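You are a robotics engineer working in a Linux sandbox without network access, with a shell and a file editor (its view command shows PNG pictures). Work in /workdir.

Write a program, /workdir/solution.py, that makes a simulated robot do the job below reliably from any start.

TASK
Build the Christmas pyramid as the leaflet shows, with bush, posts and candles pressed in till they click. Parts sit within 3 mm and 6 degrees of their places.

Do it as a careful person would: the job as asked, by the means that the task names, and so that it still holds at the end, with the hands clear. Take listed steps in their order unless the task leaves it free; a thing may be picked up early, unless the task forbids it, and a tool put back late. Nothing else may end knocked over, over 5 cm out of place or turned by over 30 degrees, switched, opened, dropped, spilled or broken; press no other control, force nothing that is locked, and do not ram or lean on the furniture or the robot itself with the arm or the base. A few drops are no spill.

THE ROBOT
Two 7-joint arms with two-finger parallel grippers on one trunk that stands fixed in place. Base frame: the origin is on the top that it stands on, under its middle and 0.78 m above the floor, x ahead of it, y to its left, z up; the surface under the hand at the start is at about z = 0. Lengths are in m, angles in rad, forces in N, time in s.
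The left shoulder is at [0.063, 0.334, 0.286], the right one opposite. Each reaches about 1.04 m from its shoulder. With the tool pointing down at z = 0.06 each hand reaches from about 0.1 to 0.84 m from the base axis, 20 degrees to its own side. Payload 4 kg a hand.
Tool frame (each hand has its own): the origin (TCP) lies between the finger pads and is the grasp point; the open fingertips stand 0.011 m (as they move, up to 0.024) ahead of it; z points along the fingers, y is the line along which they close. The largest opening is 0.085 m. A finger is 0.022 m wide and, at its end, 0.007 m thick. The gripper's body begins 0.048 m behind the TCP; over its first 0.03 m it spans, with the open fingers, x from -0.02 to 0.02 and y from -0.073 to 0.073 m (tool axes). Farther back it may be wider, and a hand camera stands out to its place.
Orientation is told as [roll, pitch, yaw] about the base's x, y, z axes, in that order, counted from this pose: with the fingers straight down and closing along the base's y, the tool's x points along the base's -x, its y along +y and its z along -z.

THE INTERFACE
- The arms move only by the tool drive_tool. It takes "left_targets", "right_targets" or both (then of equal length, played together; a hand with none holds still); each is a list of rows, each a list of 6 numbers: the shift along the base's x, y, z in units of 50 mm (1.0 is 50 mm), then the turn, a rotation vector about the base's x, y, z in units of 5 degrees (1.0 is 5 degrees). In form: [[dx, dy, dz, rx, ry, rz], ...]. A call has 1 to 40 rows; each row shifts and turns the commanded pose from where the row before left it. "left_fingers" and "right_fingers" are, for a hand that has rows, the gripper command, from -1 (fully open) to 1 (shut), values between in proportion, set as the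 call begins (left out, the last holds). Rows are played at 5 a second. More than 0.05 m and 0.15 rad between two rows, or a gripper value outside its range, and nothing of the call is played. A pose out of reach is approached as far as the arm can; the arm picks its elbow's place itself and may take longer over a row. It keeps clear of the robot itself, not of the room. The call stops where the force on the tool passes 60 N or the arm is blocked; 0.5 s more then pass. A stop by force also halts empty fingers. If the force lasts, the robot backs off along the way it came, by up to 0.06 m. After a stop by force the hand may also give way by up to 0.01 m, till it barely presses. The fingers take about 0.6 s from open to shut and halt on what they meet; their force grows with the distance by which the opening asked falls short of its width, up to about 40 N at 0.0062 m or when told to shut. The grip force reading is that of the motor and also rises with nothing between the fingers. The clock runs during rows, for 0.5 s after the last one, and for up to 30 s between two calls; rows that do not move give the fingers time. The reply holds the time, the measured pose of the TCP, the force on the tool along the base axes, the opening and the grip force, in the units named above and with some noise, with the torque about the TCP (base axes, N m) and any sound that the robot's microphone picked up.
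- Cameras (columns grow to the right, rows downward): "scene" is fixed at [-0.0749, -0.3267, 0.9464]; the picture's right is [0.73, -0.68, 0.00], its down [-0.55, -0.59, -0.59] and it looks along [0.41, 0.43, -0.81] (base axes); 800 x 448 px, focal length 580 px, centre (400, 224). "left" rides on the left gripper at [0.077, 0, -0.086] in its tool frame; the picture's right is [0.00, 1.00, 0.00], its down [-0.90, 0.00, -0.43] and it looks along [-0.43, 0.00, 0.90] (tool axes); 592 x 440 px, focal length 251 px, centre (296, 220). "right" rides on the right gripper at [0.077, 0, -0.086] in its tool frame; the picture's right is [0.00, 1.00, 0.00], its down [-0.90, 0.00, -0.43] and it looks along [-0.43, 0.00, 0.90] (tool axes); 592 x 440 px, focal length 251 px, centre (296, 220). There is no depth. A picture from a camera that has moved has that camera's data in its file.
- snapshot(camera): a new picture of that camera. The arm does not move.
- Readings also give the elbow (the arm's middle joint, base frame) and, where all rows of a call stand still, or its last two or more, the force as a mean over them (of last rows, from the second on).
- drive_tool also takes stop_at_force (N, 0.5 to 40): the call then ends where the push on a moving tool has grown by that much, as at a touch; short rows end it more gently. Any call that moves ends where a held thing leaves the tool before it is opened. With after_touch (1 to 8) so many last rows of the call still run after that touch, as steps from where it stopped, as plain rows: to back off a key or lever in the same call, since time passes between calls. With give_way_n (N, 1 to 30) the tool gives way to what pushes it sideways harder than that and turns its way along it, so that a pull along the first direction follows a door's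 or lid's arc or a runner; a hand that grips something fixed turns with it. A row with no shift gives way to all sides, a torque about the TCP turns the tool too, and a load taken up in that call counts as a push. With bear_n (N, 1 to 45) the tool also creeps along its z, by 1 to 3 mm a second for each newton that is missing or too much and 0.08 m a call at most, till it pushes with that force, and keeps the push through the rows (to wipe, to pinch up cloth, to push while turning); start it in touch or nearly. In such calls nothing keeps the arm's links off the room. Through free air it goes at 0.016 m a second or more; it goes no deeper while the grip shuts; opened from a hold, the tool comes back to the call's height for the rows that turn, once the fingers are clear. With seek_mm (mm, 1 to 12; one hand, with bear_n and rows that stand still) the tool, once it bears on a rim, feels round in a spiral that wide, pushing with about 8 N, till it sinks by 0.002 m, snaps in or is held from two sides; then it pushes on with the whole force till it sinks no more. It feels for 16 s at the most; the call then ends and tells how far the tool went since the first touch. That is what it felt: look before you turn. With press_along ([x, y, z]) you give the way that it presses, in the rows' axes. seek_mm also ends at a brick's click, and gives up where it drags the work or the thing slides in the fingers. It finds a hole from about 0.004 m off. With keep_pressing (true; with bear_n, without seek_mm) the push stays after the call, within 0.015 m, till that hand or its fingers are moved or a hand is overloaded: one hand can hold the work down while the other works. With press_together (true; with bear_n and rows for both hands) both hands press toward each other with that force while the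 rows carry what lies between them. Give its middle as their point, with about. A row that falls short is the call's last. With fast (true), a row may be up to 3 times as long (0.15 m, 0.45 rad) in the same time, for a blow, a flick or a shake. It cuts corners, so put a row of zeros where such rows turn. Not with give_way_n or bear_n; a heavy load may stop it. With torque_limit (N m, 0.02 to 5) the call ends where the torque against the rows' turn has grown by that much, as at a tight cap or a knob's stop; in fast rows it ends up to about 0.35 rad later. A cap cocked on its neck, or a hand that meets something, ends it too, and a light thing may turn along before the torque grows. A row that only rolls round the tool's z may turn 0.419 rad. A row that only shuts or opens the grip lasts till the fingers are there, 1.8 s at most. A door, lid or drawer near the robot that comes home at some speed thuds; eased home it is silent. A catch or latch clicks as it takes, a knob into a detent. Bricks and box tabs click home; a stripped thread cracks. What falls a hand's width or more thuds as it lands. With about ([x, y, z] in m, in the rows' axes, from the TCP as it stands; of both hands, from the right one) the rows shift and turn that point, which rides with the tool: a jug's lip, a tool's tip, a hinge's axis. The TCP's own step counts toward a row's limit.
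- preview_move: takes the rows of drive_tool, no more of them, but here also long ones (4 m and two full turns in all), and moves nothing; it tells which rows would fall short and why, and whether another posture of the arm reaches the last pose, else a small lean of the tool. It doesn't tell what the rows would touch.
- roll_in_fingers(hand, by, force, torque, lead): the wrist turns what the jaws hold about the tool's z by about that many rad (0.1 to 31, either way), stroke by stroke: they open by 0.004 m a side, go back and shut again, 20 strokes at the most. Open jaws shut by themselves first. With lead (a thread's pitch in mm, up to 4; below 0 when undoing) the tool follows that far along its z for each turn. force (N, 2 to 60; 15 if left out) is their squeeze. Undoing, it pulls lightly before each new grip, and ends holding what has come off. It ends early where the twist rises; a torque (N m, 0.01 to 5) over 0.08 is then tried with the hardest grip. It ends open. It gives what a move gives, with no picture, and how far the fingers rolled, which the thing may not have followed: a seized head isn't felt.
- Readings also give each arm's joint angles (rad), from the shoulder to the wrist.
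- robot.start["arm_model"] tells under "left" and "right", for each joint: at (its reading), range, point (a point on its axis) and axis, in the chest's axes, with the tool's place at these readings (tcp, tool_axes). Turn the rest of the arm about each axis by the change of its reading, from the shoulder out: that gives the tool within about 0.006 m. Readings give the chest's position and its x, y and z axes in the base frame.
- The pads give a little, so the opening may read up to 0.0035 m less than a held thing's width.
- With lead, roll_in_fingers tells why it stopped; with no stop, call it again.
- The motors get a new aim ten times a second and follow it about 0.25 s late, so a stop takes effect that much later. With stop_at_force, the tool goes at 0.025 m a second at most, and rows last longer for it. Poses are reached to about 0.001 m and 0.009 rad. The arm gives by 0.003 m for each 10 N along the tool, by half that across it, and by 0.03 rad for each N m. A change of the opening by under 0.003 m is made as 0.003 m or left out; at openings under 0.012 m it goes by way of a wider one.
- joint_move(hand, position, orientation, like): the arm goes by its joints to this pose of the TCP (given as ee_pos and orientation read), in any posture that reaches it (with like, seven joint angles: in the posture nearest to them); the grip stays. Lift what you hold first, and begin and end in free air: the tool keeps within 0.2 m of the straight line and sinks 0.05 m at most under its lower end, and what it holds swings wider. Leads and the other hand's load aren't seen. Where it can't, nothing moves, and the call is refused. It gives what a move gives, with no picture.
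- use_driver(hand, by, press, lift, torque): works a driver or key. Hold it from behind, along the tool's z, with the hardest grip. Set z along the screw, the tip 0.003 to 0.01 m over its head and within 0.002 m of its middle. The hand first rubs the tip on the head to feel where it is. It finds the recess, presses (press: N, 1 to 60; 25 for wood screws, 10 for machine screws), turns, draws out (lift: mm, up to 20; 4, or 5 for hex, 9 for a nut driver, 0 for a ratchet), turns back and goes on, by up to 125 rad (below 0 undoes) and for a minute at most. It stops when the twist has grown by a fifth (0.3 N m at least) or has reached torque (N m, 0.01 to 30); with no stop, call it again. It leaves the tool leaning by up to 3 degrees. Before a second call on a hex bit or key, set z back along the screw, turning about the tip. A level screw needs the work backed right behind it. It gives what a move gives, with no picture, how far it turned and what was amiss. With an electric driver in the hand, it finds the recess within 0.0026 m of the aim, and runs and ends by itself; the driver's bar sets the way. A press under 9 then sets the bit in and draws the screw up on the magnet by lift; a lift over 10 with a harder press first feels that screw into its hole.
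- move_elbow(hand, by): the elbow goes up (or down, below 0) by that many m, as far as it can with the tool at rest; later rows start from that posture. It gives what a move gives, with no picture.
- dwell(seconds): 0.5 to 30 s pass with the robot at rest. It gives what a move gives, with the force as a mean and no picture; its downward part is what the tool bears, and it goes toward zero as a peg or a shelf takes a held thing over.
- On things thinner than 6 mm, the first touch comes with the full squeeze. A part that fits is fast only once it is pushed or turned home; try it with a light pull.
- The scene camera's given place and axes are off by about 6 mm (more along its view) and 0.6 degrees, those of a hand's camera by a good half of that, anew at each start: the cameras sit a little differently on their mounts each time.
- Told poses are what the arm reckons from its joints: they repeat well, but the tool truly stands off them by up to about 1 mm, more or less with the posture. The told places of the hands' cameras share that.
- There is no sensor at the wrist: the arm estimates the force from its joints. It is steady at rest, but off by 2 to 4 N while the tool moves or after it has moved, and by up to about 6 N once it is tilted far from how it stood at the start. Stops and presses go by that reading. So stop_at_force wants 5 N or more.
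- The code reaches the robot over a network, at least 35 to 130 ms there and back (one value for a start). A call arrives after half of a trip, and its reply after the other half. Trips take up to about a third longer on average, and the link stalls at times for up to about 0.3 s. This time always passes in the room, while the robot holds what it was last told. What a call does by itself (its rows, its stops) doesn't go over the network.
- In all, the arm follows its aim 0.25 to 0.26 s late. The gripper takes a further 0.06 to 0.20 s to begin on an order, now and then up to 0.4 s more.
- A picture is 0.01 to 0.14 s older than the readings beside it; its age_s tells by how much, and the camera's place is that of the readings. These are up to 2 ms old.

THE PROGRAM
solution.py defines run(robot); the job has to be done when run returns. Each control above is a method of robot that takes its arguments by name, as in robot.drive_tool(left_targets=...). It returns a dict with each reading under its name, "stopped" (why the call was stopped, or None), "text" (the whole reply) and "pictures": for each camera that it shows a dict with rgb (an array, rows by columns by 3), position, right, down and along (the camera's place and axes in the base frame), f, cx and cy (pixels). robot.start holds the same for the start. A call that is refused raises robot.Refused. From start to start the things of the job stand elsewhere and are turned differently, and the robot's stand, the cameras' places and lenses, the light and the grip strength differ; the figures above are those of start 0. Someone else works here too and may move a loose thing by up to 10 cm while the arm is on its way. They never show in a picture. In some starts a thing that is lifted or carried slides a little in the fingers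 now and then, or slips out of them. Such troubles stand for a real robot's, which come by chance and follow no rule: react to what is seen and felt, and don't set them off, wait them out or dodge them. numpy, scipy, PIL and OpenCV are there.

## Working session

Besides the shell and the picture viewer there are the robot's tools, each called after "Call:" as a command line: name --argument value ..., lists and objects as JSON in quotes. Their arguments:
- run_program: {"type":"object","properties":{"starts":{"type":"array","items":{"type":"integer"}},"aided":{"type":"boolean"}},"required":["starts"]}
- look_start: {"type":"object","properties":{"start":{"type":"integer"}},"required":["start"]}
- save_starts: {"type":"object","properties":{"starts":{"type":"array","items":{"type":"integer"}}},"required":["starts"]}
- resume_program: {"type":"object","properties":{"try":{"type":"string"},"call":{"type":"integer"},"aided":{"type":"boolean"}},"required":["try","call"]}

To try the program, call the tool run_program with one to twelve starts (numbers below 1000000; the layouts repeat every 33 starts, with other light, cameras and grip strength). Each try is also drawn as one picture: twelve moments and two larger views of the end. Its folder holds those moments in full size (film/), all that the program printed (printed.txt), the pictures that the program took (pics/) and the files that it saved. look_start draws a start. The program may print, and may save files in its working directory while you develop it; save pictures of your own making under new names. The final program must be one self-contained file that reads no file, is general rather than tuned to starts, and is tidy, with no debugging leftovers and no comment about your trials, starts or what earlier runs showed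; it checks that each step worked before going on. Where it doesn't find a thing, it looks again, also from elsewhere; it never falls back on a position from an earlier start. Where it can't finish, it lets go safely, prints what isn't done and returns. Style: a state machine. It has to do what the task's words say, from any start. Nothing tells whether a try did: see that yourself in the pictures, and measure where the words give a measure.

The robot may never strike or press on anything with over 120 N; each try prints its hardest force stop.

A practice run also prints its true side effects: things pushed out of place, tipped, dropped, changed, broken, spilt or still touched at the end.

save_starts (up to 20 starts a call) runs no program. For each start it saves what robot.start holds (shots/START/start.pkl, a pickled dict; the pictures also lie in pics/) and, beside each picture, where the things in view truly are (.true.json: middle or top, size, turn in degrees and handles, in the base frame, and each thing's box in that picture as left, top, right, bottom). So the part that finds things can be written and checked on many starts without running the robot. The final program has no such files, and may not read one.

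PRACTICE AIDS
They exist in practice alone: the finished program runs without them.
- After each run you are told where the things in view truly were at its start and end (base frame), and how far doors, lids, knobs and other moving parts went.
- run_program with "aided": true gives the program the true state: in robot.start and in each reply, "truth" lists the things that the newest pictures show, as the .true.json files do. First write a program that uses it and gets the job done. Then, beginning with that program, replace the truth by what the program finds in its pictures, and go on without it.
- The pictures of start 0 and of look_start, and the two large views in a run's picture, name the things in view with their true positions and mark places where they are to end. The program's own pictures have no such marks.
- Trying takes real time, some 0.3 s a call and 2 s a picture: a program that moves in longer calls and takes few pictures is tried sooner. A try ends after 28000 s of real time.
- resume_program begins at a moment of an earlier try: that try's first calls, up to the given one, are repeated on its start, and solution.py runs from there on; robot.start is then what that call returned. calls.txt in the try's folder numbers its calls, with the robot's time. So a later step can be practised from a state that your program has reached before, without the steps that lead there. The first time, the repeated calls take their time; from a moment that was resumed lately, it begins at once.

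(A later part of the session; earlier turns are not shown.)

Call:
run_program --starts '[312,313,314,315,316,317,318,319,320,321,322,323]'

```text
start 312: the program ran to its end; ended at 1847 s after 1006 calls; force stops 0; side effects: none; picture: runs/037_start312/film.png
truly, at the start (base frame, m): pyramid foot middle [0.36, -0.08, 0.025], turned -90.0 degrees; steel spindle middle [0.47, -0.33, 0.097], turned -90.0 degrees; white turntable middle [0.527, -0.421, 0.02], turned 3.0 degrees; turned spruce middle [0.375, -0.235, 0.038], turned -75.0 degrees; turned spruce middle [0.429, -0.239, 0.038], turned 93.0 degrees; turned spruce middle [0.2, -0.368, 0.038], turned -148.0 degrees; cross beam middle [0.162, -0.13, 0.015], turned -39.0 degrees; red hub middle [0.402, 0.079, 0.027], turned -101.0 degrees; wooden vane middle [0.365, 0.382, 0.007], turned -115.0 degrees; wooden vane middle [0.253, 0.216, 0.022], turned -90.0 degrees; wooden vane middle [0.253, 0.15, 0.022], turned -90.0 degrees; wooden vane middle [0.185, 0.386, 0.007], turned 62.0 degrees; wooden vane middle [0.413, 0.216, 0.022], turned -90.0 degrees; wooden vane middle [0.413, 0.15, 0.022], turned -90.0 degrees; brass bush middle [0.343, 0.098, 0.021], turned 163.0 degrees; turned post middle [0.47, -0.21, 0.083], turned -90.0 degrees
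truly, at the end (base frame, m): pyramid foot middle [0.36, -0.08, 0.025], turned -90.0 degrees; white turntable middle [0.361, -0.079, 0.071], turned 30.0 degrees; turned spruce middle [0.379, -0.11, 0.092], turned -150.0 degrees; turned spruce middle [0.325, -0.079, 0.092], turned 100.0 degrees; wooden vane middle [0.383, -0.015, 0.2], turned -20.0 degrees; wooden vane middle [0.316, -0.028, 0.2], turned 41.0 degrees; wooden vane middle [0.475, 0.068, 0.018], turned -176.0 degrees; turned post middle [0.36, -0.148, 0.103], turned -88.0 degrees; turned post middle [0.36, -0.012, 0.103], turned 4.0 degrees; pyramid candle middle [0.291, -0.025, 0.065], turned 53.0 degrees; pyramid candle middle [0.291, -0.134, 0.065], turned 17.0 degrees; pyramid candle middle [0.43, -0.134, 0.065], turned -69.0 degrees; pyramid leaflet middle [0.605, -0.08, 0.133], turned -90.0 degrees; pyramid board middle [0.33, -0.08, 0.013], turned -90.0 degrees; battery middle [0.3, -0.63, 0.025], turned -157.0 degrees; rechargeable battery middle [0.3, -0.585, 0.025], turned -180.0 degrees
not done: vane
cpu 1055 real 5539

start 313: the program ran to its end; ended at 1866 s after 999 calls; force stops 0; side effects: none; picture: runs/037_start313/film.png
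truly, at the start (base frame, m): pyramid foot middle [0.36, 0.12, 0.025], turned -90.0 degrees; steel spindle middle [0.47, -0.13, 0.097], turned -90.0 degrees; white turntable middle [0.486, -0.229, 0.023], turned 3.0 degrees; turned spruce middle [0.402, -0.032, 0.038], turned -90.0 degrees; turned spruce middle [0.402, -0.084, 0.038], turned -90.0 degrees; turned spruce middle [0.242, -0.169, 0.038], turned 164.0 degrees; cross beam middle [0.163, 0.053, 0.015], turned -72.0 degrees; red hub middle [0.455, 0.27, 0.027], turned -90.0 degrees; wooden vane middle [0.253, 0.482, 0.022], turned -90.0 degrees; wooden vane middle [0.253, 0.416, 0.022], turned -90.0 degrees; wooden vane middle [0.253, 0.35, 0.022], turned -90.0 degrees; wooden vane middle [0.501, 0.517, 0.007], turned -141.0 degrees; wooden vane middle [0.262, 0.575, 0.007], turned 132.0 degrees; wooden vane middle [0.413, 0.35, 0.022], turned -90.0 degrees; brass bush middle [0.301, 0.287, 0.021], turned 39.0 degrees; turned post middle [0.47, -0.01, 0.083], turned -90.0 degrees
truly, at the end (base frame, m): pyramid foot middle [0.36, 0.12, 0.025], turned -90.0 degrees; steel spindle middle [0.36, 0.12, 0.12], turned -88.0 degrees; white turntable middle [0.36, 0.12, 0.071], turned -89.0 degrees; turned spruce middle [0.325, 0.119, 0.092], turned -88.0 degrees; turned spruce middle [0.379, 0.089, 0.092], turned 1.0 degrees; turned spruce middle [0.338, 0.157, 0.074], turned -83.0 degrees; cross beam middle [0.36, 0.12, 0.167], turned -90.0 degrees; red hub middle [0.359, 0.12, 0.202], turned -89.0 degrees; wooden vane middle [0.291, 0.118, 0.199], turned 91.0 degrees; wooden vane middle [0.391, 0.179, 0.202], turned -29.0 degrees; wooden vane middle [0.394, 0.062, 0.202], turned -149.0 degrees; wooden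 vane middle [0.574, 0.466, 0.01], turned 13.0 degrees; wooden vane middle [0.326, 0.06, 0.2], turned 151.0 degrees; wooden vane middle [0.323, 0.178, 0.2], turned 31.0 degrees; turned post middle [0.36, 0.188, 0.103], turned -138.0 degrees; turned post middle [0.36, 0.052, 0.103], turned -121.0 degrees
not done: vane, spruce (not seen in its seat)
cpu 748 real 4906

start 314: the program ran to its end; ended at 976 s after 406 calls; force stops 0; side effects: none; picture: runs/037_start314/film.png
truly, at the start (base frame, m): pyramid foot middle [0.36, -0.08, 0.025], turned -90.0 degrees; steel spindle middle [0.47, -0.33, 0.097], turned -90.0 degrees; white turntable middle [0.477, -0.423, 0.023], turned -88.0 degrees; turned spruce middle [0.402, -0.232, 0.038], turned -90.0 degrees; turned spruce middle [0.402, -0.284, 0.038], turned -90.0 degrees; turned spruce middle [0.218, -0.416, 0.038], turned 79.0 degrees; cross beam middle [0.163, -0.055, 0.015], turned -66.0 degrees; red hub middle [0.455, 0.07, 0.027], turned -90.0 degrees; wooden vane middle [0.429, 0.384, 0.007], turned 9.0 degrees; wooden vane middle [0.253, 0.216, 0.022], turned -90.0 degrees; wooden vane middle [0.253, 0.15, 0.022], turned -90.0 degrees; wooden vane middle [0.413, 0.282, 0.022], turned -90.0 degrees; wooden vane middle [0.413, 0.216, 0.022], turned -90.0 degrees; wooden vane middle [0.413, 0.15, 0.022], turned -90.0 degrees; brass bush middle [0.257, 0.101, 0.021], turned -169.0 degrees; turned post middle [0.47, -0.21, 0.083], turned -90.0 degrees
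truly, at the end (base frame, m): pyramid foot middle [0.361, -0.079, 0.025], turned -90.0 degrees; steel spindle middle [0.504, -0.032, 0.015], turned -177.0 degrees; white turntable middle [0.477, -0.423, 0.023], turned -88.0 degrees; turned spruce middle [0.402, -0.232, 0.038], turned -90.0 degrees; turned spruce middle [0.402, -0.284, 0.038], turned -90.0 degrees; turned spruce middle [0.218, -0.416, 0.038], turned 79.0 degrees; cross beam middle [0.163, -0.055, 0.015], turned -66.0 degrees; red hub middle [0.452, 0.073, 0.027], turned -89.0 degrees; wooden vane middle [0.429, 0.384, 0.007], turned 9.0 degrees; wooden vane middle [0.253, 0.216, 0.022], turned -90.0 degrees; wooden vane middle [0.253, 0.15, 0.022], turned -90.0 degrees; wooden vane middle [0.413, 0.282, 0.022], turned -90.0 degrees; brass bush middle [0.361, -0.079, 0.041], turned 162.0 degrees; turned post middle [0.361, -0.147, 0.103], turned -46.0 degrees; turned post middle [0.361, -0.011, 0.103], turned -14.0 degrees; pyramid candle middle [0.291, -0.025, 0.065], turned 46.0 degrees
solution.py:2325: UserWarning: Gimbal lock detected. Setting third angle to zero since it is not possible to uniquely determine all angles.
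  state = getattr(self, "on_" + (state if self.strain < 1.1 else State.FINISH).name.lower())()
skipped spindle
the pyramid is built
cpu 609 real 2073

start 315: the program ran to its end; ended at 1565 s after 873 calls; force stops 0; side effects: none; picture: runs/037_start315/film.png
truly, at the start (base frame, m): pyramid foot middle [0.36, -0.08, 0.025], turned -90.0 degrees; steel spindle middle [0.47, -0.33, 0.097], turned -90.0 degrees; white turntable middle [0.519, -0.425, 0.021], turned 16.0 degrees; turned spruce middle [0.402, -0.232, 0.038], turned -90.0 degrees; turned spruce middle [0.402, -0.284, 0.038], turned -90.0 degrees; turned spruce middle [0.237, -0.357, 0.038], turned 124.0 degrees; cross beam middle [0.15, -0.048, 0.013], turned -80.0 degrees; red hub middle [0.455, 0.07, 0.027], turned -90.0 degrees; wooden vane middle [0.284, 0.364, 0.007], turned -127.0 degrees; wooden vane middle [0.253, 0.216, 0.022], turned -90.0 degrees; wooden vane middle [0.135, 0.221, 0.008], turned -9.0 degrees; wooden vane middle [0.436, 0.396, 0.007], turned 18.0 degrees; wooden vane middle [0.413, 0.216, 0.022], turned -90.0 degrees; wooden vane middle [0.413, 0.15, 0.022], turned -90.0 degrees; brass bush middle [0.265, 0.109, 0.021], turned 10.0 degrees; turned post middle [0.47, -0.21, 0.083], turned -90.0 degrees
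truly, at the end (base frame, m): pyramid foot middle [0.36, -0.08, 0.025], turned -90.0 degrees; steel spindle middle [0.36, -0.08, 0.12], turned -63.0 degrees; white turntable middle [0.36, -0.079, 0.071], turned 30.0 degrees; turned spruce middle [0.324, -0.079, 0.092], turned -90.0 degrees; turned spruce middle [0.378, -0.111, 0.092], turned -75.0 degrees; turned spruce middle [0.378, -0.048, 0.092], turned -161.0 degrees; cross beam middle [0.36, -0.08, 0.167], turned -90.0 degrees; red hub middle [0.36, -0.079, 0.202], turned -90.0 degrees; wooden vane middle [0.326, -0.02, 0.201], turned 30.0 degrees; wooden vane middle [0.394, -0.138, 0.202], turned -150.0 degrees; wooden vane middle [0.326, -0.138, 0.202], turned 150.0 degrees; wooden vane middle [0.428, -0.08, 0.201], turned -90.0 degrees; wooden vane middle [0.292, -0.079, 0.201], turned 90.0 degrees; wooden vane middle [0.394, -0.02, 0.2], turned -30.0 degrees; turned post middle [0.36, -0.012, 0.103], turned -52.0 degrees; turned post middle [0.36, -0.148, 0.103], turned -100.0 degrees
the pyramid is built
cpu 493 real 3621

start 316: the program ran to its end; ended at 1197 s after 503 calls; force stops 0; side effects: none; picture: runs/037_start316/film.png
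truly, at the start (base frame, m): pyramid foot middle [0.36, -0.08, 0.025], turned -90.0 degrees; steel spindle middle [0.47, -0.33, 0.097], turned -90.0 degrees; white turntable middle [0.503, -0.455, 0.023], turned -90.0 degrees; turned spruce middle [0.402, -0.232, 0.038], turned -90.0 degrees; turned spruce middle [0.402, -0.284, 0.038], turned -90.0 degrees; turned spruce middle [0.242, -0.402, 0.038], turned -25.0 degrees; cross beam middle [0.107, -0.08, 0.006], turned -82.0 degrees; red hub middle [0.424, 0.073, 0.027], turned 176.0 degrees; wooden vane middle [0.274, 0.374, 0.007], turned 131.0 degrees; wooden vane middle [0.253, 0.216, 0.022], turned -90.0 degrees; wooden vane middle [0.253, 0.15, 0.022], turned -90.0 degrees; wooden vane middle [0.507, 0.36, 0.008], turned -163.0 degrees; wooden vane middle [0.463, 0.231, 0.012], turned 92.0 degrees; wooden vane middle [0.413, 0.15, 0.022], turned -90.0 degrees; brass bush middle [0.345, 0.097, 0.021], turned -75.0 degrees; turned post middle [0.47, -0.21, 0.083], turned -90.0 degrees
truly, at the end (base frame, m): pyramid foot middle [0.36, -0.08, 0.025], turned -90.0 degrees; steel spindle middle [0.361, -0.08, 0.12], turned -75.0 degrees; white turntable middle [0.361, -0.08, 0.071], turned 29.0 degrees; turned spruce middle [0.325, -0.079, 0.092], turned -60.0 degrees; turned spruce middle [0.378, -0.111, 0.092], turned -70.0 degrees; turned spruce middle [0.379, -0.048, 0.092], turned 36.0 degrees; cross beam middle [0.106, -0.081, 0.006], turned -80.0 degrees; red hub middle [0.424, 0.073, 0.027], turned 176.0 degrees; wooden vane middle [0.274, 0.374, 0.007], turned 131.0 degrees; wooden vane middle [0.253, 0.216, 0.022], turned -90.0 degrees; wooden vane middle [0.253, 0.15, 0.022], turned -90.0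 degrees; wooden vane middle [0.507, 0.36, 0.008], turned -163.0 degrees; wooden vane middle [0.463, 0.231, 0.012], turned 92.0 degrees; wooden vane middle [0.413, 0.15, 0.022], turned -90.0 degrees; turned post middle [0.36, -0.012, 0.103], turned -109.0 degrees; turned post middle [0.36, -0.148, 0.103], turned 91.0 degrees
not done: beam, candle, candle, candle, candle, hub, vane, vane, vane, vane, vane, vane
cpu 718 real 3504

start 317: the program ran to its end; ended at 1978 s after 987 calls; force stops 0; side effects: none; picture: runs/037_start317/film.png
truly, at the start (base frame, m): pyramid foot middle [0.36, 0.12, 0.025], turned -90.0 degrees; steel spindle middle [0.47, -0.13, 0.097], turned -90.0 degrees; white turntable middle [0.442, -0.223, 0.023], turned -90.0 degrees; turned spruce middle [0.377, -0.028, 0.038], turned -99.0 degrees; turned spruce middle [0.421, -0.051, 0.038], turned 2.0 degrees; turned spruce middle [0.281, -0.184, 0.038], turned -8.0 degrees; cross beam middle [0.104, 0.237, 0.011], turned 9.0 degrees; red hub middle [0.455, 0.27, 0.027], turned -90.0 degrees; wooden vane middle [0.253, 0.416, 0.022], turned -90.0 degrees; wooden vane middle [0.253, 0.35, 0.022], turned -90.0 degrees; wooden vane middle [0.207, 0.587, 0.007], turned 56.0 degrees; wooden vane middle [0.413, 0.416, 0.022], turned -90.0 degrees; wooden vane middle [0.413, 0.35, 0.022], turned -90.0 degrees; brass bush middle [0.355, 0.294, 0.021], turned -50.0 degrees; turned post middle [0.47, -0.01, 0.083], turned -90.0 degrees; turned post middle [0.47, -0.07, 0.083], turned -90.0 degrees
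truly, at the end (base frame, m): pyramid foot middle [0.36, 0.12, 0.025], turned -90.0 degrees; white turntable middle [0.361, 0.12, 0.071], turned 27.0 degrees; turned spruce middle [0.325, 0.122, 0.092], turned -16.0 degrees; turned spruce middle [0.377, 0.088, 0.092], turned 35.0 degrees; cross beam middle [0.361, 0.119, 0.167], turned -90.0 degrees; red hub middle [0.36, 0.12, 0.202], turned -151.0 degrees; wooden vane middle [0.327, 0.179, 0.202], turned 29.0 degrees; wooden vane middle [0.393, 0.06, 0.2], turned -151.0 degrees; wooden vane middle [0.325, 0.062, 0.201], turned 149.0 degrees; wooden vane middle [0.428, 0.118, 0.201], turned -91.0 degrees; wooden vane middle [0.292, 0.122, 0.201], turned 89.0 degrees; wooden vane middle [0.396, 0.178, 0.202], turned -31.0 degrees; turned post middle [0.36, 0.188, 0.103], turned -6.0 degrees; turned post middle [0.36, 0.052, 0.103], turned -106.0 degrees; pyramid candle middle [0.43, 0.066, 0.065], turned -54.0 degrees; pyramid candle middle [0.43, 0.174, 0.065], turned -53.0 degrees
the pyramid is built
cpu 925 real 5421

start 318: the program ran to its end; ended at 1932 s after 966 calls; force stops 0; side effects: none; picture: runs/037_start318/film.png
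truly, at the start (base frame, m): pyramid foot middle [0.36, -0.08, 0.025], turned -90.0 degrees; steel spindle middle [0.47, -0.33, 0.097], turned -90.0 degrees; white turntable middle [0.442, -0.423, 0.023], turned -90.0 degrees; turned spruce middle [0.402, -0.232, 0.038], turned -90.0 degrees; turned spruce middle [0.421, -0.288, 0.038], turned 78.0 degrees; turned spruce middle [0.267, -0.491, 0.029], turned -125.0 degrees; cross beam middle [0.165, -0.165, 0.015], turned 50.0 degrees; red hub middle [0.455, 0.07, 0.027], turned -90.0 degrees; wooden vane middle [0.253, 0.282, 0.022], turned -90.0 degrees; wooden vane middle [0.253, 0.216, 0.022], turned -90.0 degrees; wooden vane middle [0.253, 0.15, 0.022], turned -90.0 degrees; wooden vane middle [0.257, 0.373, 0.007], turned -97.0 degrees; wooden vane middle [0.477, 0.371, 0.007], turned -77.0 degrees; wooden vane middle [0.413, 0.15, 0.022], turned -90.0 degrees; brass bush middle [0.255, 0.093, 0.021], turned 88.0 degrees; turned post middle [0.47, -0.21, 0.083], turned -90.0 degrees
truly, at the end (base frame, m): pyramid foot middle [0.36, -0.08, 0.025], turned -90.0 degrees; white turntable middle [0.36, -0.079, 0.071], turned 30.0 degrees; turned spruce middle [0.324, -0.08, 0.092], turned -71.0 degrees; turned spruce middle [0.378, -0.111, 0.092], turned 132.0 degrees; cross beam middle [0.36, -0.079, 0.167], turned -90.0 degrees; red hub middle [0.36, -0.08, 0.202], turned -92.0 degrees; wooden vane middle [0.428, -0.082, 0.201], turned -92.0 degrees; wooden vane middle [0.392, -0.14, 0.201], turned -152.0 degrees; wooden vane middle [0.397, -0.022, 0.201], turned -32.0 degrees; wooden vane middle [0.329, -0.019, 0.201], turned 28.0 degrees; wooden vane middle [0.292, -0.077, 0.201], turned 88.0 degrees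; wooden vane middle [0.324, -0.137, 0.201], turned 148.0 degrees; turned post middle [0.36, -0.148, 0.103], turned -65.0 degrees; turned post middle [0.36, -0.012, 0.103], turned -49.0 degrees; pyramid candle middle [0.43, -0.134, 0.065], turned -87.0 degrees; pyramid candle middle [0.291, -0.025, 0.065], turned -28.0 degrees
the pyramid is built
cpu 1050 real 5556

start 319: the program ran to its end; ended at 1514 s after 874 calls; force stops 0; side effects: none; picture: runs/037_start319/film.png
truly, at the start (base frame, m): pyramid foot middle [0.36, 0.02, 0.025], turned -90.0 degrees; steel spindle middle [0.47, -0.23, 0.097], turned -90.0 degrees; white turntable middle [0.508, -0.32, 0.023], turned 95.0 degrees; turned spruce middle [0.402, -0.132, 0.038], turned -90.0 degrees; turned spruce middle [0.402, -0.184, 0.038], turned -90.0 degrees; turned spruce middle [0.293, -0.207, 0.038], turned -46.0 degrees; cross beam middle [0.207, -0.097, 0.015], turned -81.0 degrees; red hub middle [0.455, 0.17, 0.027], turned -90.0 degrees; wooden vane middle [0.212, 0.467, 0.011], turned -174.0 degrees; wooden vane middle [0.253, 0.316, 0.022], turned -90.0 degrees; wooden vane middle [0.253, 0.25, 0.022], turned -90.0 degrees; wooden vane middle [0.461, 0.424, 0.011], turned 111.0 degrees; wooden vane middle [0.413, 0.316, 0.022], turned -90.0 degrees; wooden vane middle [0.413, 0.25, 0.022], turned -90.0 degrees; brass bush middle [0.27, 0.175, 0.021], turned -90.0 degrees; turned post middle [0.47, -0.11, 0.083], turned -90.0 degrees
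truly, at the end (base frame, m): pyramid foot middle [0.36, 0.021, 0.025], turned -90.0 degrees; steel spindle middle [0.36, 0.021, 0.12], turned -31.0 degrees; white turntable middle [0.36, 0.021, 0.071], turned -91.0 degrees; turned spruce middle [0.378, -0.01, 0.092], turned 60.0 degrees; turned spruce middle [0.379, 0.052, 0.092], turned -121.0 degrees; turned spruce middle [0.325, 0.021, 0.092], turned 163.0 degrees; cross beam middle [0.361, 0.021, 0.167], turned -90.0 degrees; red hub middle [0.361, 0.021, 0.202], turned -89.0 degrees; wooden vane middle [0.393, 0.08, 0.201], turned -29.0 degrees; wooden vane middle [0.429, 0.022, 0.2], turned -89.0 degrees; wooden vane middle [0.325, 0.079, 0.201], turned 31.0 degrees; wooden vane middle [0.293, 0.019, 0.202], turned 91.0 degrees; wooden vane middle [0.328, -0.039, 0.202], turned 151.0 degrees; wooden vane middle [0.396, -0.037, 0.201], turned -149.0 degrees; turned post middle [0.36, -0.047, 0.103], turned -72.0 degrees; turned post middle [0.36, 0.089, 0.103], turned -38.0 degrees
the pyramid is built
cpu 694 real 4412

start 320: the program ran to its end; ended at 1769 s after 895 calls; force stops 0; side effects: none; picture: runs/037_start320/film.png
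truly, at the start (base frame, m): pyramid foot middle [0.36, 0.12, 0.025], turned -90.0 degrees; steel spindle middle [0.47, -0.13, 0.097], turned -90.0 degrees; white turntable middle [0.442, -0.223, 0.023], turned -90.0 degrees; turned spruce middle [0.38, -0.022, 0.038], turned 170.0 degrees; turned spruce middle [0.402, -0.084, 0.038], turned -90.0 degrees; turned spruce middle [0.247, -0.119, 0.038], turned -178.0 degrees; cross beam middle [0.162, 0.149, 0.015], turned -96.0 degrees; red hub middle [0.419, 0.279, 0.027], turned 15.0 degrees; wooden vane middle [0.19, 0.565, 0.007], turned 112.0 degrees; wooden vane middle [0.253, 0.416, 0.022], turned -90.0 degrees; wooden vane middle [0.253, 0.35, 0.022], turned -90.0 degrees; wooden vane middle [0.346, 0.543, 0.007], turned 73.0 degrees; wooden vane middle [0.413, 0.416, 0.022], turned -90.0 degrees; wooden vane middle [0.413, 0.35, 0.022], turned -90.0 degrees; brass bush middle [0.325, 0.302, 0.021], turned 103.0 degrees; turned post middle [0.47, -0.01, 0.083], turned -90.0 degrees
truly, at the end (base frame, m): pyramid foot middle [0.36, 0.12, 0.025], turned -90.0 degrees; steel spindle middle [0.36, 0.119, 0.12], turned -159.0 degrees; white turntable middle [0.36, 0.12, 0.071], turned 31.0 degrees; turned spruce middle [0.377, 0.151, 0.093], turned 62.0 degrees; turned spruce middle [0.324, 0.119, 0.092], turned 151.0 degrees; cross beam middle [0.36, 0.12, 0.167], turned -90.0 degrees; red hub middle [0.359, 0.118, 0.202], turned -89.0 degrees; wooden vane middle [0.324, 0.177, 0.202], turned 31.0 degrees; wooden vane middle [0.427, 0.119, 0.202], turned -89.0 degrees; wooden vane middle [0.326, 0.059, 0.199], turned 151.0 degrees; wooden vane middle [0.394, 0.06, 0.2], turned -149.0 degrees; wooden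 vane middle [0.291, 0.117, 0.2], turned 91.0 degrees; wooden vane middle [0.496, 0.131, 0.019], turned -172.0 degrees; turned post middle [0.36, 0.188, 0.103], turned -57.0 degrees; turned post middle [0.36, 0.052, 0.103], turned -96.0 degrees; pyramid candle middle [0.43, 0.174, 0.065], turned -91.0 degrees
skipped vane
the pyramid is built
cpu 802 real 4883

start 321: the program ran to its end; ended at 1664 s after 911 calls; force stops 0; side effects: none; picture: runs/037_start321/film.png
truly, at the start (base frame, m): pyramid foot middle [0.36, -0.08, 0.025], turned -90.0 degrees; steel spindle middle [0.47, -0.33, 0.097], turned -90.0 degrees; white turntable middle [0.423, -0.403, 0.023], turned -90.0 degrees; turned spruce middle [0.402, -0.232, 0.038], turned -90.0 degrees; turned spruce middle [0.402, -0.284, 0.038], turned -90.0 degrees; turned spruce middle [0.273, -0.376, 0.038], turned -149.0 degrees; cross beam middle [0.147, -0.162, 0.013], turned -119.0 degrees; red hub middle [0.446, 0.111, 0.027], turned 25.0 degrees; wooden vane middle [0.327, 0.313, 0.011], turned 177.0 degrees; wooden vane middle [0.131, 0.197, 0.007], turned -174.0 degrees; wooden vane middle [0.253, 0.15, 0.022], turned -90.0 degrees; wooden vane middle [0.413, 0.282, 0.022], turned -90.0 degrees; wooden vane middle [0.413, 0.216, 0.022], turned -90.0 degrees; wooden vane middle [0.268, 0.313, 0.011], turned 174.0 degrees; brass bush middle [0.335, 0.079, 0.021], turned 86.0 degrees; turned post middle [0.47, -0.21, 0.083], turned -90.0 degrees
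truly, at the end (base frame, m): pyramid foot middle [0.36, -0.08, 0.025], turned -90.0 degrees; white turntable middle [0.361, -0.079, 0.071], turned 28.0 degrees; turned spruce middle [0.325, -0.078, 0.092], turned -61.0 degrees; turned spruce middle [0.378, -0.111, 0.092], turned -77.0 degrees; turned spruce middle [0.38, -0.049, 0.092], turned -94.0 degrees; cross beam middle [0.36, -0.079, 0.167], turned 90.0 degrees; red hub middle [0.36, -0.079, 0.202], turned -30.0 degrees; wooden vane middle [0.428, -0.079, 0.201], turned -90.0 degrees; wooden vane middle [0.292, -0.079, 0.201], turned 90.0 degrees; wooden vane middle [0.394, -0.138, 0.201], turned -150.0 degrees; wooden vane middle [0.394, -0.021, 0.201], turned -30.0 degrees; wooden vane middle [0.326, -0.138, 0.201], turned 150.0 degrees; wooden vane middle [0.326, -0.02, 0.201], turned 30.0 degrees; turned post middle [0.36, -0.012, 0.103], turned -90.0 degrees; turned post middle [0.36, -0.148, 0.103], turned -73.0 degrees; pyramid candle middle [0.43, -0.026, 0.065], turned -76.0 degrees
the pyramid is built
cpu 1144 real 5595

start 322: the program ran to its end; ended at 2119 s after 1029 calls; force stops 0; side effects: none; picture: runs/037_start322/film.png
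truly, at the start (base frame, m): pyramid foot middle [0.36, -0.08, 0.025], turned -90.0 degrees; steel spindle middle [0.47, -0.33, 0.097], turned -90.0 degrees; white turntable middle [0.53, -0.43, 0.02], turned -92.0 degrees; turned spruce middle [0.379, -0.241, 0.038], turned 100.0 degrees; turned spruce middle [0.429, -0.258, 0.038], turned 76.0 degrees; turned spruce middle [0.25, -0.465, 0.038], turned 126.0 degrees; cross beam middle [0.145, -0.034, 0.013], turned 70.0 degrees; red hub middle [0.455, 0.07, 0.027], turned -90.0 degrees; wooden vane middle [0.182, 0.355, 0.011], turned 152.0 degrees; wooden vane middle [0.189, 0.215, 0.018], turned -105.0 degrees; wooden vane middle [0.253, 0.15, 0.022], turned -90.0 degrees; wooden vane middle [0.32, 0.371, 0.008], turned -151.0 degrees; wooden vane middle [0.413, 0.216, 0.022], turned -90.0 degrees; wooden vane middle [0.413, 0.15, 0.022], turned -90.0 degrees; brass bush middle [0.342, 0.07, 0.021], turned -112.0 degrees; turned post middle [0.47, -0.21, 0.083], turned -90.0 degrees
truly, at the end (base frame, m): pyramid foot middle [0.36, -0.08, 0.025], turned -90.0 degrees; white turntable middle [0.36, -0.079, 0.071], turned -90.0 degrees; turned spruce middle [0.378, -0.11, 0.092], turned -169.0 degrees; turned spruce middle [0.325, -0.08, 0.092], turned 90.0 degrees; turned spruce middle [0.378, -0.048, 0.092], turned 178.0 degrees; cross beam middle [0.36, -0.08, 0.167], turned 90.0 degrees; red hub middle [0.36, -0.08, 0.202], turned -86.0 degrees; wooden vane middle [0.398, -0.136, 0.202], turned -146.0 degrees; wooden vane middle [0.292, -0.085, 0.2], turned 94.0 degrees; wooden vane middle [0.33, -0.141, 0.2], turned 154.0 degrees; wooden vane middle [0.322, -0.023, 0.2], turned 34.0 degrees; wooden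 vane middle [0.389, -0.018, 0.201], turned -26.0 degrees; wooden vane middle [0.459, 0.038, 0.019], turned -105.0 degrees; turned post middle [0.36, -0.148, 0.103], turned -80.0 degrees; turned post middle [0.36, -0.012, 0.103], turned -62.0 degrees; pyramid candle middle [0.43, -0.134, 0.065], turned -105.0 degrees
solution.py:2325: UserWarning: Gimbal lock detected. Setting third angle to zero since it is not possible to uniquely determine all angles.
  state = getattr(self, "on_" + (state if self.strain < 1.1 else State.FINISH).name.lower())()
skipped vane
the pyramid is built
cpu 1162 real 5735

start 323: the program ran to its end; ended at 1464 s after 794 calls; force stops 0; side effects: none; picture: runs/037_start323/film.png
truly, at the start (base frame, m): pyramid foot middle [0.36, 0.12, 0.025], turned -90.0 degrees; steel spindle middle [0.47, -0.13, 0.097], turned -90.0 degrees; white turntable middle [0.471, -0.224, 0.023], turned -171.0 degrees; turned spruce middle [0.402, -0.032, 0.038], turned -90.0 degrees; turned spruce middle [0.425, -0.083, 0.038], turned -158.0 degrees; turned spruce middle [0.224, -0.131, 0.038], turned 69.0 degrees; cross beam middle [0.158, 0.102, 0.015], turned 41.0 degrees; red hub middle [0.455, 0.27, 0.027], turned -90.0 degrees; wooden vane middle [0.241, 0.525, 0.011], turned -140.0 degrees; wooden vane middle [0.253, 0.416, 0.022], turned -90.0 degrees; wooden vane middle [0.253, 0.35, 0.022], turned -90.0 degrees; wooden vane middle [0.418, 0.573, 0.012], turned 111.0 degrees; wooden vane middle [0.413, 0.416, 0.022], turned -90.0 degrees; wooden vane middle [0.413, 0.35, 0.022], turned -90.0 degrees; brass bush middle [0.27, 0.275, 0.021], turned -90.0 degrees; turned post middle [0.47, -0.01, 0.083], turned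 -90.0 degrees
truly, at the end (base frame, m): pyramid foot middle [0.36, 0.12, 0.025], turned -90.0 degrees; white turntable middle [0.36, 0.12, 0.071], turned 30.0 degrees; turned spruce middle [0.324, 0.12, 0.092], turned 144.0 degrees; cross beam middle [0.361, 0.12, 0.167], turned 90.0 degrees; red hub middle [0.36, 0.12, 0.202], turned -90.0 degrees; wooden vane middle [0.394, 0.061, 0.202], turned -150.0 degrees; wooden vane middle [0.326, 0.061, 0.201], turned 150.0 degrees; wooden vane middle [0.292, 0.12, 0.2], turned 90.0 degrees; wooden vane middle [0.479, 0.254, 0.019], turned 27.0 degrees; wooden vane middle [0.326, 0.179, 0.2], turned 30.0 degrees; wooden vane middle [0.394, 0.179, 0.202], turned -30.0 degrees; turned post middle [0.36, 0.188, 0.103], turned -75.0 degrees; pyramid candle middle [0.43, 0.066, 0.065], turned -100.0 degrees; pyramid candle middle [0.291, 0.175, 0.065], turned 8.0 degrees; pyramid candle middle [0.291, 0.066, 0.065], turned 25.0 degrees; pyramid candle middle [0.43, 0.175, 0.065], turned -75.0 degrees
not done: vane
cpu 697 real 4368
```

```bash
cd /workdir; cat ev.sh lg.sh; for s in 312 313 314 315 316 317 318 319 320 321 322 323; do echo "== $s drops $(grep -c ' DROP ' runs/037_start$s/log.txt) slips $(grep -c 'FAILED.*sli' runs/037_start$s/log.txt) fails $(grep -c FAILED runs/037_start$s/log.txt) exc $(grep -c EXCEPTION runs/037_start$s/log.txt)"; done
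```

```text
#!/bin/bash
# ev.sh run from to : events only
W=${W:-125} ./lg.sh $1 ${2:-52} ${3:-99999} | grep -E 'DROP|FAILED|SKIP|said|found|gone|REPLAN|seat None|FLATTEN|  !|Error|stuck|replann|UNWATCH|SQUARE|REFUSED'"${X:+|$X}" | grep -vE 'holder|found [a-z]* \(\) \(\)|thud|slipped out|found [a-z]* \(0\.[0-3]' | sed 's/grasp.*//; s/joint_move was refused: //' | awk '{k=$0; sub(/^[^ ]* /,"",k); if(k==p){n++} else {if(n)print "   x" n; n=0; print}; p=k}'
#!/bin/bash
# lg.sh run [from-call] [to-call] [all] : compact log ('all' = with detail lines)
uniq /workdir/runs/$1/log.txt | sed 's/stopped in row [0-9]* ([a-z]* hand): //; s/; the commanded pose.*//; s/ None//g; s/-0\.00/0/g; s/0\.00/0/g; s/-0\.0\([] ]\)/0\1/g; s/, / /g' | awk -F/ -v n=${2:-0} -v m=${3:-99999} '!(($1+0<n || $1+0>m) && $1 ~ /^[0-9]+$/)' | { if [ -n "$4" ]; then cat; else grep -v '^[0-9/]* ~'; fi; } | cut -c1-${W:-170}
== 312 drops 4 slips 5 fails 44 exc 0
== 313 drops 4 slips 4 fails 44 exc 0
== 314 drops 1 slips 2 fails 4 exc 0
== 315 drops 2 slips 3 fails 3 exc 0
== 316 drops 1 slips 3 fails 40 exc 0
== 317 drops 4 slips 6 fails 6 exc 0
== 318 drops 5 slips 5 fails 8 exc 0
== 319 drops 2 slips 3 fails 3 exc 0
== 320 drops 3 slips 3 fails 3 exc 0
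== 321 drops 4 slips 4 fails 4 exc 0
== 322 drops 5 slips 5 fails 7 exc 0
== 323 drops 2 slips 2 fails 44 exc 0
```

```bash
cd /workdir; for s in 312 323; do echo "== $s"; ./ev.sh 037_start$s | tail -32; done
```

```text
== 312
62/136 DROP bush [375.4 -105.9 75.7 -0.2 0.0 -91.2]
73/165 found bush (0.55 0.29) ((408 -102 39 149 89 -24))
80/205 replanning (0.04 3.09)
108/285 FAILED APPROACH the bush is not where it was
116/309 found bush (0.69 0.38) ((236 85 18 -86 81 66))
187/427 REPLAN 0 0.10 (365 -96 204 -2 18 -76)
229/471 FAILED INSERT the spindle does not go in
231/476 REPLAN 0 0.07 (364 -96 206 -2 18 -75)
332/612 UNWATCHED 0.70
696/1131 DROP vane [280.7 169.3 101.1 -0.3 2.1 -10.0]
705/1156 found vane (0.69 0.30) ((299 200 12 -85 -9 -37))
783/1303 DROP vane [335.5 66.8 129.8 1.7 -0.1 32.2]
794/1335 found vane (0.67 0.35) ((310 100 12 -84 -8 4))
800/1371 FLATTEN left (386 114 124 1 2 112) [310.2 99.7 12.2 -85.1 -8.3 4.1] 
802/1378   ! drive_tool the force on the tool changed by as much as was asked
811/1403 found vane (0.80 0.37) ((312 91 10 -31 9 9))
851/1495 DROP vane [365.6 159.9 76.0 -11.1 5.0 21.8]
862/1528 gone vane 0.20 1065.51 [298.5 199.9 12.5 -85.7 -8.6 -36.5]
862/1528 found vane (0.71 0.62 0.28) ((351 153 55 149 17 55) (295 188 11 -54 2 -26))
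901/1620 gone vane 0.04 354.16 [351.2 153.3 54.5 149.5 16.5 55.3]
901/1620 found vane (0.73 0.69) ((465 21 30 130 1 89))
914/1669   ! joint_move stopped (left hand): the held thing left the tool
924/1696 found vane (0.79 0.30) ((412 235 11 -36 11 69))
964/1802 FAILED GRASP no place to put the vane
965/1803 FAILED RECOVER no place to put the vane
== 323
52/96 found turntable (0.66 0.18) ((472 -224 9 0 0 99))
52/96 found hub (0.62 0.23) ((454 269 10 0 0 0))
52/96 found beam (0.68 0.43) ((158 101 10 0 0 -139))
52/96 found post (0.58 0.54 0.23) ((470 -10 10 0 0 -4) (470 -70 9 0 0 0))
52/96 found spindle (0.66 0.28) ((471 -130 9 0 0 -6))
52/96 found candle (0.80 0.76 0.74 0.73 0.24) ((335 -109 10 0 0 7) (336 -175 9 0 0 3) (336 -44 13 0 0 7) (336 -240 9 0 0 -7))
52/96 found spruce (0.57 0.56 0.51) ((426 -83 10 0 0 0) (224 -131 8 0 0 0) (402 -32 10 0 0 0))
52/96 found vane (0.84 0.82 0.80 0.79 0.78 0.78 0.61) ((204 558 0 -31 4 -53) (363 414 9 -1 3 0) (203 348 10 -2 3 0) (399 618 
52/96 found bush (0.80 0.31) ((270 274 10 0 0 5))
128/245 REFUSED it found no way there; nothing moved
572/934 DROP vane [384.5 244.3 177.5 -1.0 -18.9 72.8]
584/959 found vane (0.86 0.43) ((382 233 11 -31 10 59))
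713/1216 FLATTEN left (412 543 116 0 0 67) [399.8 618.7 3.9 -86.7 -8.5 -87.2] 
724/1251 found vane (0.77 0.29) ((405 619 4 -86 -9 -85))
729/1286 FLATTEN left (421 543 115 1 -1 112) [404.7 618.5 5.3 -87.1 -8.9 -85.0] 
740/1318 found vane (0.84 0.34) ((408 621 2 -31 10 -85))
751/1366 DROP vane [478.2 310.4 194.2 2.6 15.5 -38.6]
765/1397 found vane (0.84 0.35) ((467 301 29 133 0 -66))
775/1440 FAILED GRASP no place to put the vane
776/1441 FAILED RECOVER no place to put the vane
```

```bash
cd /workdir; for s in 313 316; do echo "== $s"; ./ev.sh 037_start$s | tail -28; done
```

```text
== 313
63/148 DROP bush [295.6 189.4 69.8 0.3 1.1 -174.1]
74/176 found bush (0.51 0.35) ((333 280 19 99 67 31))
243/449 UNWATCHED 0.66
613/1000 DROP vane [305.8 237.9 223.5 -0.2 0.3 -42.4]
625/1030 found vane (0.75 0.29) ((346 273 35 149 5 -149))
696/1166 DROP vane [492.8 494.1 118.3 -8.0 1.8 -69.6]
707/1189 found vane (0.71 0.45) ((573 516 20 133 0 -77))
776/1364 REFUSED it found no way there; nothing moved
795/1410 found vane (0.69 0.64) ((310 -138 10 -29 9 178))
830/1507 replanning (0.04 2.84)
841/1528 DROP vane [368.5 143.4 288.2 0.7 -1.0 4.1]
856/1558 found vane (0.74 0.42) ((482 120 10 -29 9 -106))
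885/1650 stuck? 0.26 [377.6 151.5 68.3 -0.7 2.8 61.2]
895/1675 stuck? 0.28 [377.8 153.4 62.2 -5.7 -3.7 61.0]
917/1716 stuck? 0.30 [378.4 154.2 68.4 3.7 -3.3 60.3]
946/1774 stuck? 0.35 [379.8 152.7 72.2 -2.7 -1.1 59.5]
989/1851 FAILED GRASP no place to put the vane
989/1851 FAILED RECOVER no place to put the vane
== 316
339/560   ! joint_move stopped (right hand): the held thing left the tool
349/582 found post (0.65 0.12) ((352 40 18 6 0 0))
352/590 FAILED APPROACH the post is not where it was
361/615 found post (0.64 0.27) ((362 -249 18 -40 70 82))
368/649 replanning (0.01 0.06)
427/751   ! drive_tool the held thing left the tool
435/770 found beam (0.82 0.55) ((107 -80 10 180 0 -80))
435/770 said no way to take a beam to its place
441/816 found beam (0.81 0.64) ((107 -80 11 180 0 -80))
441/816 said no way to take a beam to its place
447/863 found beam (0.81 0.64) ((107 -80 11 180 0 100))
447/863 said no way to take a beam to its place
453/909 found beam (0.82 0.70) ((107 -80 11 180 0 100))
453/909 said no way to take a beam to its place
459/955 found beam (0.82 0.70) ((107 -80 10 -180 0 -80))
459/955 said no way to take a beam to its place
465/1001 found beam (0.81 0.55) ((107 -80 11 -178 0 100))
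466/1032 FAILED APPROACH the left hand has no clear way
   x1
470/1048 FAILED APPROACH the right hand has no clear way
   x15
486/1122 FAILED APPROACH the left hand has no clear way
   x1
488/1131 FAILED APPROACH the right hand has no clear way
   x9
498/1176 FAILED APPROACH the left hand has no clear way
   x1
500/1184 FAILED APPROACH the right hand has no clear way
```

```bash
cd /workdir; cat src/58_search.py
```

```text
# ---------------------------------------------------------------- finding parts

TILE = 0.048
SHIFTS = np.array([(x, y, 0) for x in np.arange(-22, 23, 4) for y in np.arange(-22, 23, 4)], np.float32) * MM


def laid(shape, rotation, spot):
    """The pose of a shape turned this way, with its middle over a spot and its lowest point on it."""
    height = (shape.skin @ rotation[2]).min()
    return pose(spot - (rotation @ shape.middle) * (1, 1, 0) - height * Z, rotation)


def rest_turn(yaw, roll, pitch):
    return turn(Z * yaw) @ turn(Y * pitch * DEG) @ turn(X * roll * DEG)


@functools.cache
def lies(kind):
    """Each way in which a part can lie at the origin, finely enough for a first match."""
    out = []
    for roll, pitch in kind.rests:
        upright = (roll, pitch) == (0, 0)
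        span = 2 * math.pi / (max(kind.folds, 1) if upright else 1)
        count = 1 if upright and not kind.folds else math.ceil(span * min(kind.shape.radius, 0.09) / (7 * MM))
        out += [laid(kind.shape, rest_turn(span * k / count, roll, pitch), np.zeros(3)) for k in range(count)]
    return np.array(out)


@functools.cache
def tumbles(kind):
    """Each way in which a part can be turned, with its middle at the origin."""
    shape = kind.shape
    lengthwise = turn(-Y * math.pi / 2) if kind in (BEAM, VANE) else np.eye(3)
    spacing = min(0.3, 9 * MM / shape.radius)
    spins = np.arange(0, 2 * math.pi / kind.folds, 0.5) if kind.folds else (0,)
    rotations = [turn(Z * yaw) @ turn(Y * lean) @ turn(Z * spin) @ lengthwise
                 for lean in steps(math.pi, spacing) * math.pi
                 for yaw in steps(2 * math.pi * math.sin(lean), spacing) * 2 * math.pi for spin in spins]
    return [pose(-rotation @ shape.middle, rotation) for rotation in rotations]


@functools.cache
def sketch(shape, direction):
    """A few contour points, with tangents and paints, as seen from about this direction."""
    look = unit(direction if any(direction[:2]) else (0.5, 0, direction[2]))
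    points, tangents, _, paints = shape.contour(shape.middle + 0.3 * look)
    length = np.cumsum(np.linalg.norm(np.cross(tangents, look), axis=1))
    picks = np.searchsorted(length, steps(40, 1) * length[-1])
    return points[picks], tangents[picks], np.searchsorted(shape.palette, paints[picks])


def edge_scores(shape, view, maps, places, shifts):
    """How well the picture's edges agree with a shape in each of some poses, at each of some shifts."""
    camera, turns, origins = view.camera, places[:, :3, :3], places[:, :3, 3]
    looks = unit(np.einsum("hji,hj->hi", turns, camera[:3, 3] - origins) - shape.middle)
    points, tangents, paints = map(np.array, zip(*(sketch(shape, tuple(d)) for d in (4 * looks).round())))
    seen = (points @ turns.transpose(0, 2, 1) + (origins - camera[:3, 3])[:, None]) @ camera[:3, :3]
    along = tangents @ turns.transpose(0, 2, 1) @ camera[:3, :3]
    along = along[..., :2] - seen[..., :2] * along[..., 2:] / np.maximum(seen[..., 2:], 0.01)
    heading = (np.arctan2(along[..., 0], -along[..., 1]) * HEADINGS / math.pi).round().astype(np.int32) % HEADINGS
    x, y, z = (seen[..., k, None].astype(np.float32) + (shifts @ camera[:3, k]).astype(np.float32) for k in range(3))
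    scale = np.float32(view.focal / 2) / np.maximum(z, np.float32(0.01))
    height, width = maps.shape[2:]
    columns = np.clip(x * scale + np.float32(view.centre[0] / 2 + 0.5), 0, width - 1).astype(np.int32)
    rows = np.clip(y * scale + np.float32(view.centre[1] / 2 + 0.5), 0, height - 1).astype(np.int32)
    layer = ((paints * HEADINGS + heading) * height).astype(np.int32)
    return maps.take((layer[..., None] + rows) * width + columns).mean(1, dtype=np.float32) / 255


def painted(shape, place, views, others=()):
    """How well the colours on a shape's visible skin agree with its paints."""
    found = [np.zeros(0)]
    for view in views:
        points, _, outward, paints = view.contour(shape, place, others)
        rim = outward.any(1)
        pixels = view.project(carry(place, points[rim]))
        inward = unit(pixels - view.project(carry(place, points[rim] + 1e-4 * outward[rim])))
        colours = view.lookup(view.rgb, pixels + 2 * inward)
        found += [view.likeness(paint, colours[paints[rim] == paint]) for paint in shape.palette]
    found = np.concatenate(found)
    return float(found.sum() / max(len(found), 10))


def nearest_views(views, point, count):
    return sorted((v for v in views if v.shows(point)), key=lambda v: np.linalg.norm(v.camera[:3, 3] - point))[:count]


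def filling(shape, view, near):
    """A measure for poses near this one: by how many square mm a shape's paints outweigh others in its outline."""
    area = (np.linalg.norm(carry(near, shape.middle) - view.camera[:3, 3]) / view.focal / MM) ** 2
    likeness = np.max([view.likeness(paint, view.rgb) for paint in shape.palette], 0)
    votes = (2 * likeness - 1) * view.free * area
    return lambda place: float(votes[view.silhouette(shape, place) > 0].sum())


def either_way(kind, fit, views, fit_from):
    """Turns a fit end for end if the views speak clearly for that."""
    fillings = [filling(kind.shape, view, fit.place) for view in views]

    def filled(place):
        return sum(measure(place) for measure in fillings)

    def merit(fit):
        return (fit.score - 0.25) * fit.count + filled(fit.place) / 10

    slides = [pose(z * MM * Z) for z in ((0,) if kind.folds or kind is BUSH else range(-9, 10))]
    kept, flipped = (fit_from(max((place @ slide for slide in slides), key=filled))
                     for place in (fit.place, fit.place @ kind.flip))
    kept = max(fit, kept, key=merit)
    log('flip?', kind.name, len(views), merit(flipped) - merit(kept), (filled(flipped.place) - filled(kept.place)) / 10, detail=True)  #dev
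    return flipped if merit(flipped) > merit(kept) + 4 else kept


def settled(kind, place, world):
    """The pose in which a part would rest on a level top, if it leans nearly like that."""
    lean = min((pitch * DEG for _, pitch in kind.rests), key=lambda lean: abs(lean - lean_of(place)))
    if kind is VANE or abs(lean - lean_of(place)) > 20 * DEG:
        return None
    axis, spot = math.cos(lean) * Z + math.sin(lean) * unit(level(place[:3, 2])), level(carry(place, kind.shape.middle))
    return laid(kind.shape, swing(place[:3, 2], axis) @ place[:3, :3], spot + world.floor(spot, kind) * Z)


def locate(kind, start, views, world, others=()):
    """Fits a loose part from a rough pose; it counts as resting on a level top where that fits as well."""
    shape, spread, slacks = kind.shape, [6 * MM] * 3 + [12 * DEG] * 3, (4, 3, 3, 2, 2, 1.5, 1.2, 1, 0.8)
    fit = refine(shape, start, views, spread, others, slacks)
    sunk = world.sunk(shape, fit.place)
    if sunk > 1.5 * MM:
        raised = shifted(fit.place, (sunk - 0.5 * MM) * Z)
        fit = refine(shape, raised, views, [3 * MM, 3 * MM, 0.2 * MM] + [3 * DEG] * 3, others, slacks[3:])
    rest = settled(kind, fit.place, world)
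    if rest is not None:
        tilt = 0.1 * DEG + 0.01 * lean_of(rest)
        calm = [4 * MM, 4 * MM, 0.7 * MM, tilt, tilt, 6 * DEG]
        resting = refine(shape, rest, views, calm, others, slacks[3:])
        if resting.score > fit.score - 0.02:
            fit, spread = resting, calm
    if kind.flip is not None and fit.score > 0.35 and lean_of(fit.place) > 20 * DEG * (kind is not BUSH):
        fit = either_way(kind, fit, views, lambda place: refine(shape, place, views, spread, others, slacks[4:]))
    fit.score *= (0.5 + 0.5 * min(1.0, painted(shape, fit.place, views, others) / 0.7)) * min(1.0, fit.count / 50)
    return fit


def locate_in_stand(kind, stand, views, world, others):
    """Fits a slim part that may lean far in its stand."""
    pivot, spread = 4 * MM * Z, [0.7 * MM] * 3 + [3 * DEG] * 2 + [0.01 * DEG]
    rings = math.ceil(15 * DEG * kind.shape.radius / (4 * MM))
    leans = np.concatenate([[0 * X]] + [15 * DEG * ring / rings * circle(6 * ring) for ring in range(1, rings + 1)])
    fits = (refine(kind.shape, nudge(stand, np.r_[0, 0, 0, lean], carry(stand, pivot)), views, spread, others,
                   (3, 2, 1.5, 1), pivot=pivot) for lean in leans)
    return locate(kind, best_fit(fits).place, views, world, others)


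def overlap(shape, place, other, where):
    """Whether two shapes would stand in each other; one may well rest on the foot."""
    if np.linalg.norm(carry(place, shape.middle) - carry(where, other.middle)) > shape.radius + other.radius:
        return False
    points = carry(place, shape.skin[::3])
    on_foot = other is FOOT.shape and points[:, 2].min() > FOOT_TOP - 3 * MM
    counted = points[:, 2] > (FOOT_TOP + 2.5 * MM if on_foot else -math.inf)
    return (counted & (other.distance(carry(inverse(where), points)) < 2 * MM)).mean() > 0.25


def resting_guesses(kind, views, maps, box, world):
    """Scores and poses for a part that rests on a level top."""
    shape = kind.shape
    for x, y in itertools.product(np.arange(box[0] + TILE / 2, box[1] + TILE / 2, TILE),
                                  np.arange(box[2] + TILE / 2, box[3] + TILE / 2, TILE)):
        spot = np.array([x, y, np.mean([world.floor((x + dx, y + dy), kind) for dx, dy, _ in SHIFTS[::13]])])
        near = nearest_views(views, spot + 0.015 * Z, 3)
        probes = spot + np.concatenate([1.5 * SHIFTS + z * Z for z in (0.008, 0.024)])
        if near and np.mean([view.paint_at(shape.main_paint, probes) for view in near], 0).max() > 0.6:
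            places = pose(spot) @ lies(kind)
            scores = np.mean([edge_scores(shape, view, maps(view), places, SHIFTS) for view in near], 0)
            for lie in np.argsort(-scores.max(1))[:3]:
                yield scores[lie].max(), shifted(places[lie], SHIFTS[scores[lie].argmax()])


def perched_guesses(kind, views, maps, box, world):
    """Scores and poses for a part that leans or lies on others: first its paint has to agree, then its edges."""
    shape, cell, rim = kind.shape, 4 * MM, math.ceil(kind.shape.radius / (4 * MM)) + 1
    grid = np.stack(np.mgrid[box[0]:box[1]:cell, box[2]:box[3]:cell, cell:0.17:cell], -1)
    shown = [view.shows(grid) for view in views]
    votes = sum(seen * view.paint_at(shape.main_paint, grid) for view, seen in zip(views, shown))
    votes /= np.maximum(sum(shown), 2)
    points = grid[votes > 0.5]
    free = distances(points, [world.mat, *world.bodies()]) > 2 * MM
    votes[votes > 0.5] *= free & (world.zone_room(points) > -5 * MM) & (points[:, 2] > MAT_TOP)
    votes = np.pad(ndimage.maximum_filter(votes, 3) > 0.5, rim)
    strides, inner = np.array(votes.strides), (slice(rim, -rim),) * 3
    painted_cells = ndimage.binary_dilation(votes, iterations=3)[inner]
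    cells, middle = (np.argwhere(painted_cells) + rim) @ strides, grid[painted_cells]
    probes, _, paints = sketch(shape, (1, 1, 3))
    probes = probes[shape.palette[paints] == shape.main_paint][::3]
    for place in tumbles(kind):
        alive, misses = np.arange(len(cells)), np.zeros(len(cells), np.int8)
        for offset in (carry(place, probes) / cell).round().astype(int) @ strides:
            misses = misses + ~votes.ravel()[cells[alive] + offset]
            alive, misses = alive[misses <= len(probes) // 5], misses[misses <= len(probes) // 5]
        if len(alive):
            centre = middle[alive].mean(0)
            places, shifts = shifted(place, centre)[None], middle[alive] - centre
            scores = np.mean([edge_scores(shape, view, maps(view), places, shifts)[0] for view in views], 0)
            yield scores.max(), shifted(places[0], shifts[scores.argmax()])


def endless(kind, fit, views, others):
    """Whether a fit of the spindle lies along a mere stripe, which goes on beyond its ends."""
    spread = [0.7 * MM] * 3 + [0.5 * DEG] * 3
    here, *beyond = (refine(kind.shape, fit.place @ pose(way * Z), views, spread, others, (1.5, 1, 0.8))
                     for way in (0, 0.05, -0.05))
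    return lean_of(fit.place) > 45 * DEG and best_fit(beyond).score > 0.84 * here.score


def search(kind, views, box, world, others=(), count=1, known=(), guess=resting_guesses):
    """The best fits for a kind of part within a box (x0, x1, y0, y1) on the table, best first."""
    shape, fits, tried = kind.shape, list(known), []
    maps = functools.cache(lambda view: np.array([view.evidence(paint) for paint in shape.palette]))
    for score, place in sorted(guess(kind, views, maps, box, world), key=lambda guess: -guess[0]):
        if score < 0.3 or len(tried) >= 12 + 9 * count:
            break
        repeats = sum(gap(place, other)[0] < 0.012 for other in tried)
        if repeats < 5 and not any(overlap(shape, place, *other) for other in others):
            near = nearest_views(views, carry(place, shape.middle), 4)
            fits.append(locate(kind, place, near, world, others))
            tried.append(place)
            if kind is SPINDLE and fits[-1].score > 0.3 and endless(kind, fits[-1], near, others):
                fits[-1].score /= 2
    best = []
    for fit in sorted(fits, key=lambda fit: -fit.score):
        if not any(overlap(shape, fit.place, *other) for other in [*others, *((shape, b.place) for b in best)]):
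            best.append(fit)
    return best


def find_mat(views, foot):
    """The mat under the foot, as a shape and its pose."""
    cell, size = 3 * MM, 400
    grid = foot[:3, 3] + cell * np.stack(np.broadcast_arrays(*(np.ogrid[:size, :size]), size / 2), -1) - cell * size / 2
    votes, counts = np.zeros((2, size, size))
    for view in views:
        shown = view.shows(grid)
        votes += shown * view.paint_at("mat", grid)
        counts += shown
    green = cv2.morphologyEx((votes > 0.55 * np.maximum(counts, 1)).astype(np.uint8), cv2.MORPH_OPEN, np.ones((7, 7)))
    labels, _ = ndimage.label(green | (np.linalg.norm(grid - foot[:3, 3], axis=2) < 0.14))
    points = grid[labels == labels[size // 2, size // 2]][:, :2]
    (x, y), (length, width), angle = cv2.minAreaRect((points / MM).astype(np.float32))
    slab = Shape([Prism("mat", rect(-length / 2, length / 2, -width / 2, width / 2), -20, 0)], 50)
    return slab, pose((x * MM, y * MM, MAT_TOP), turn(Z * angle * DEG))
```

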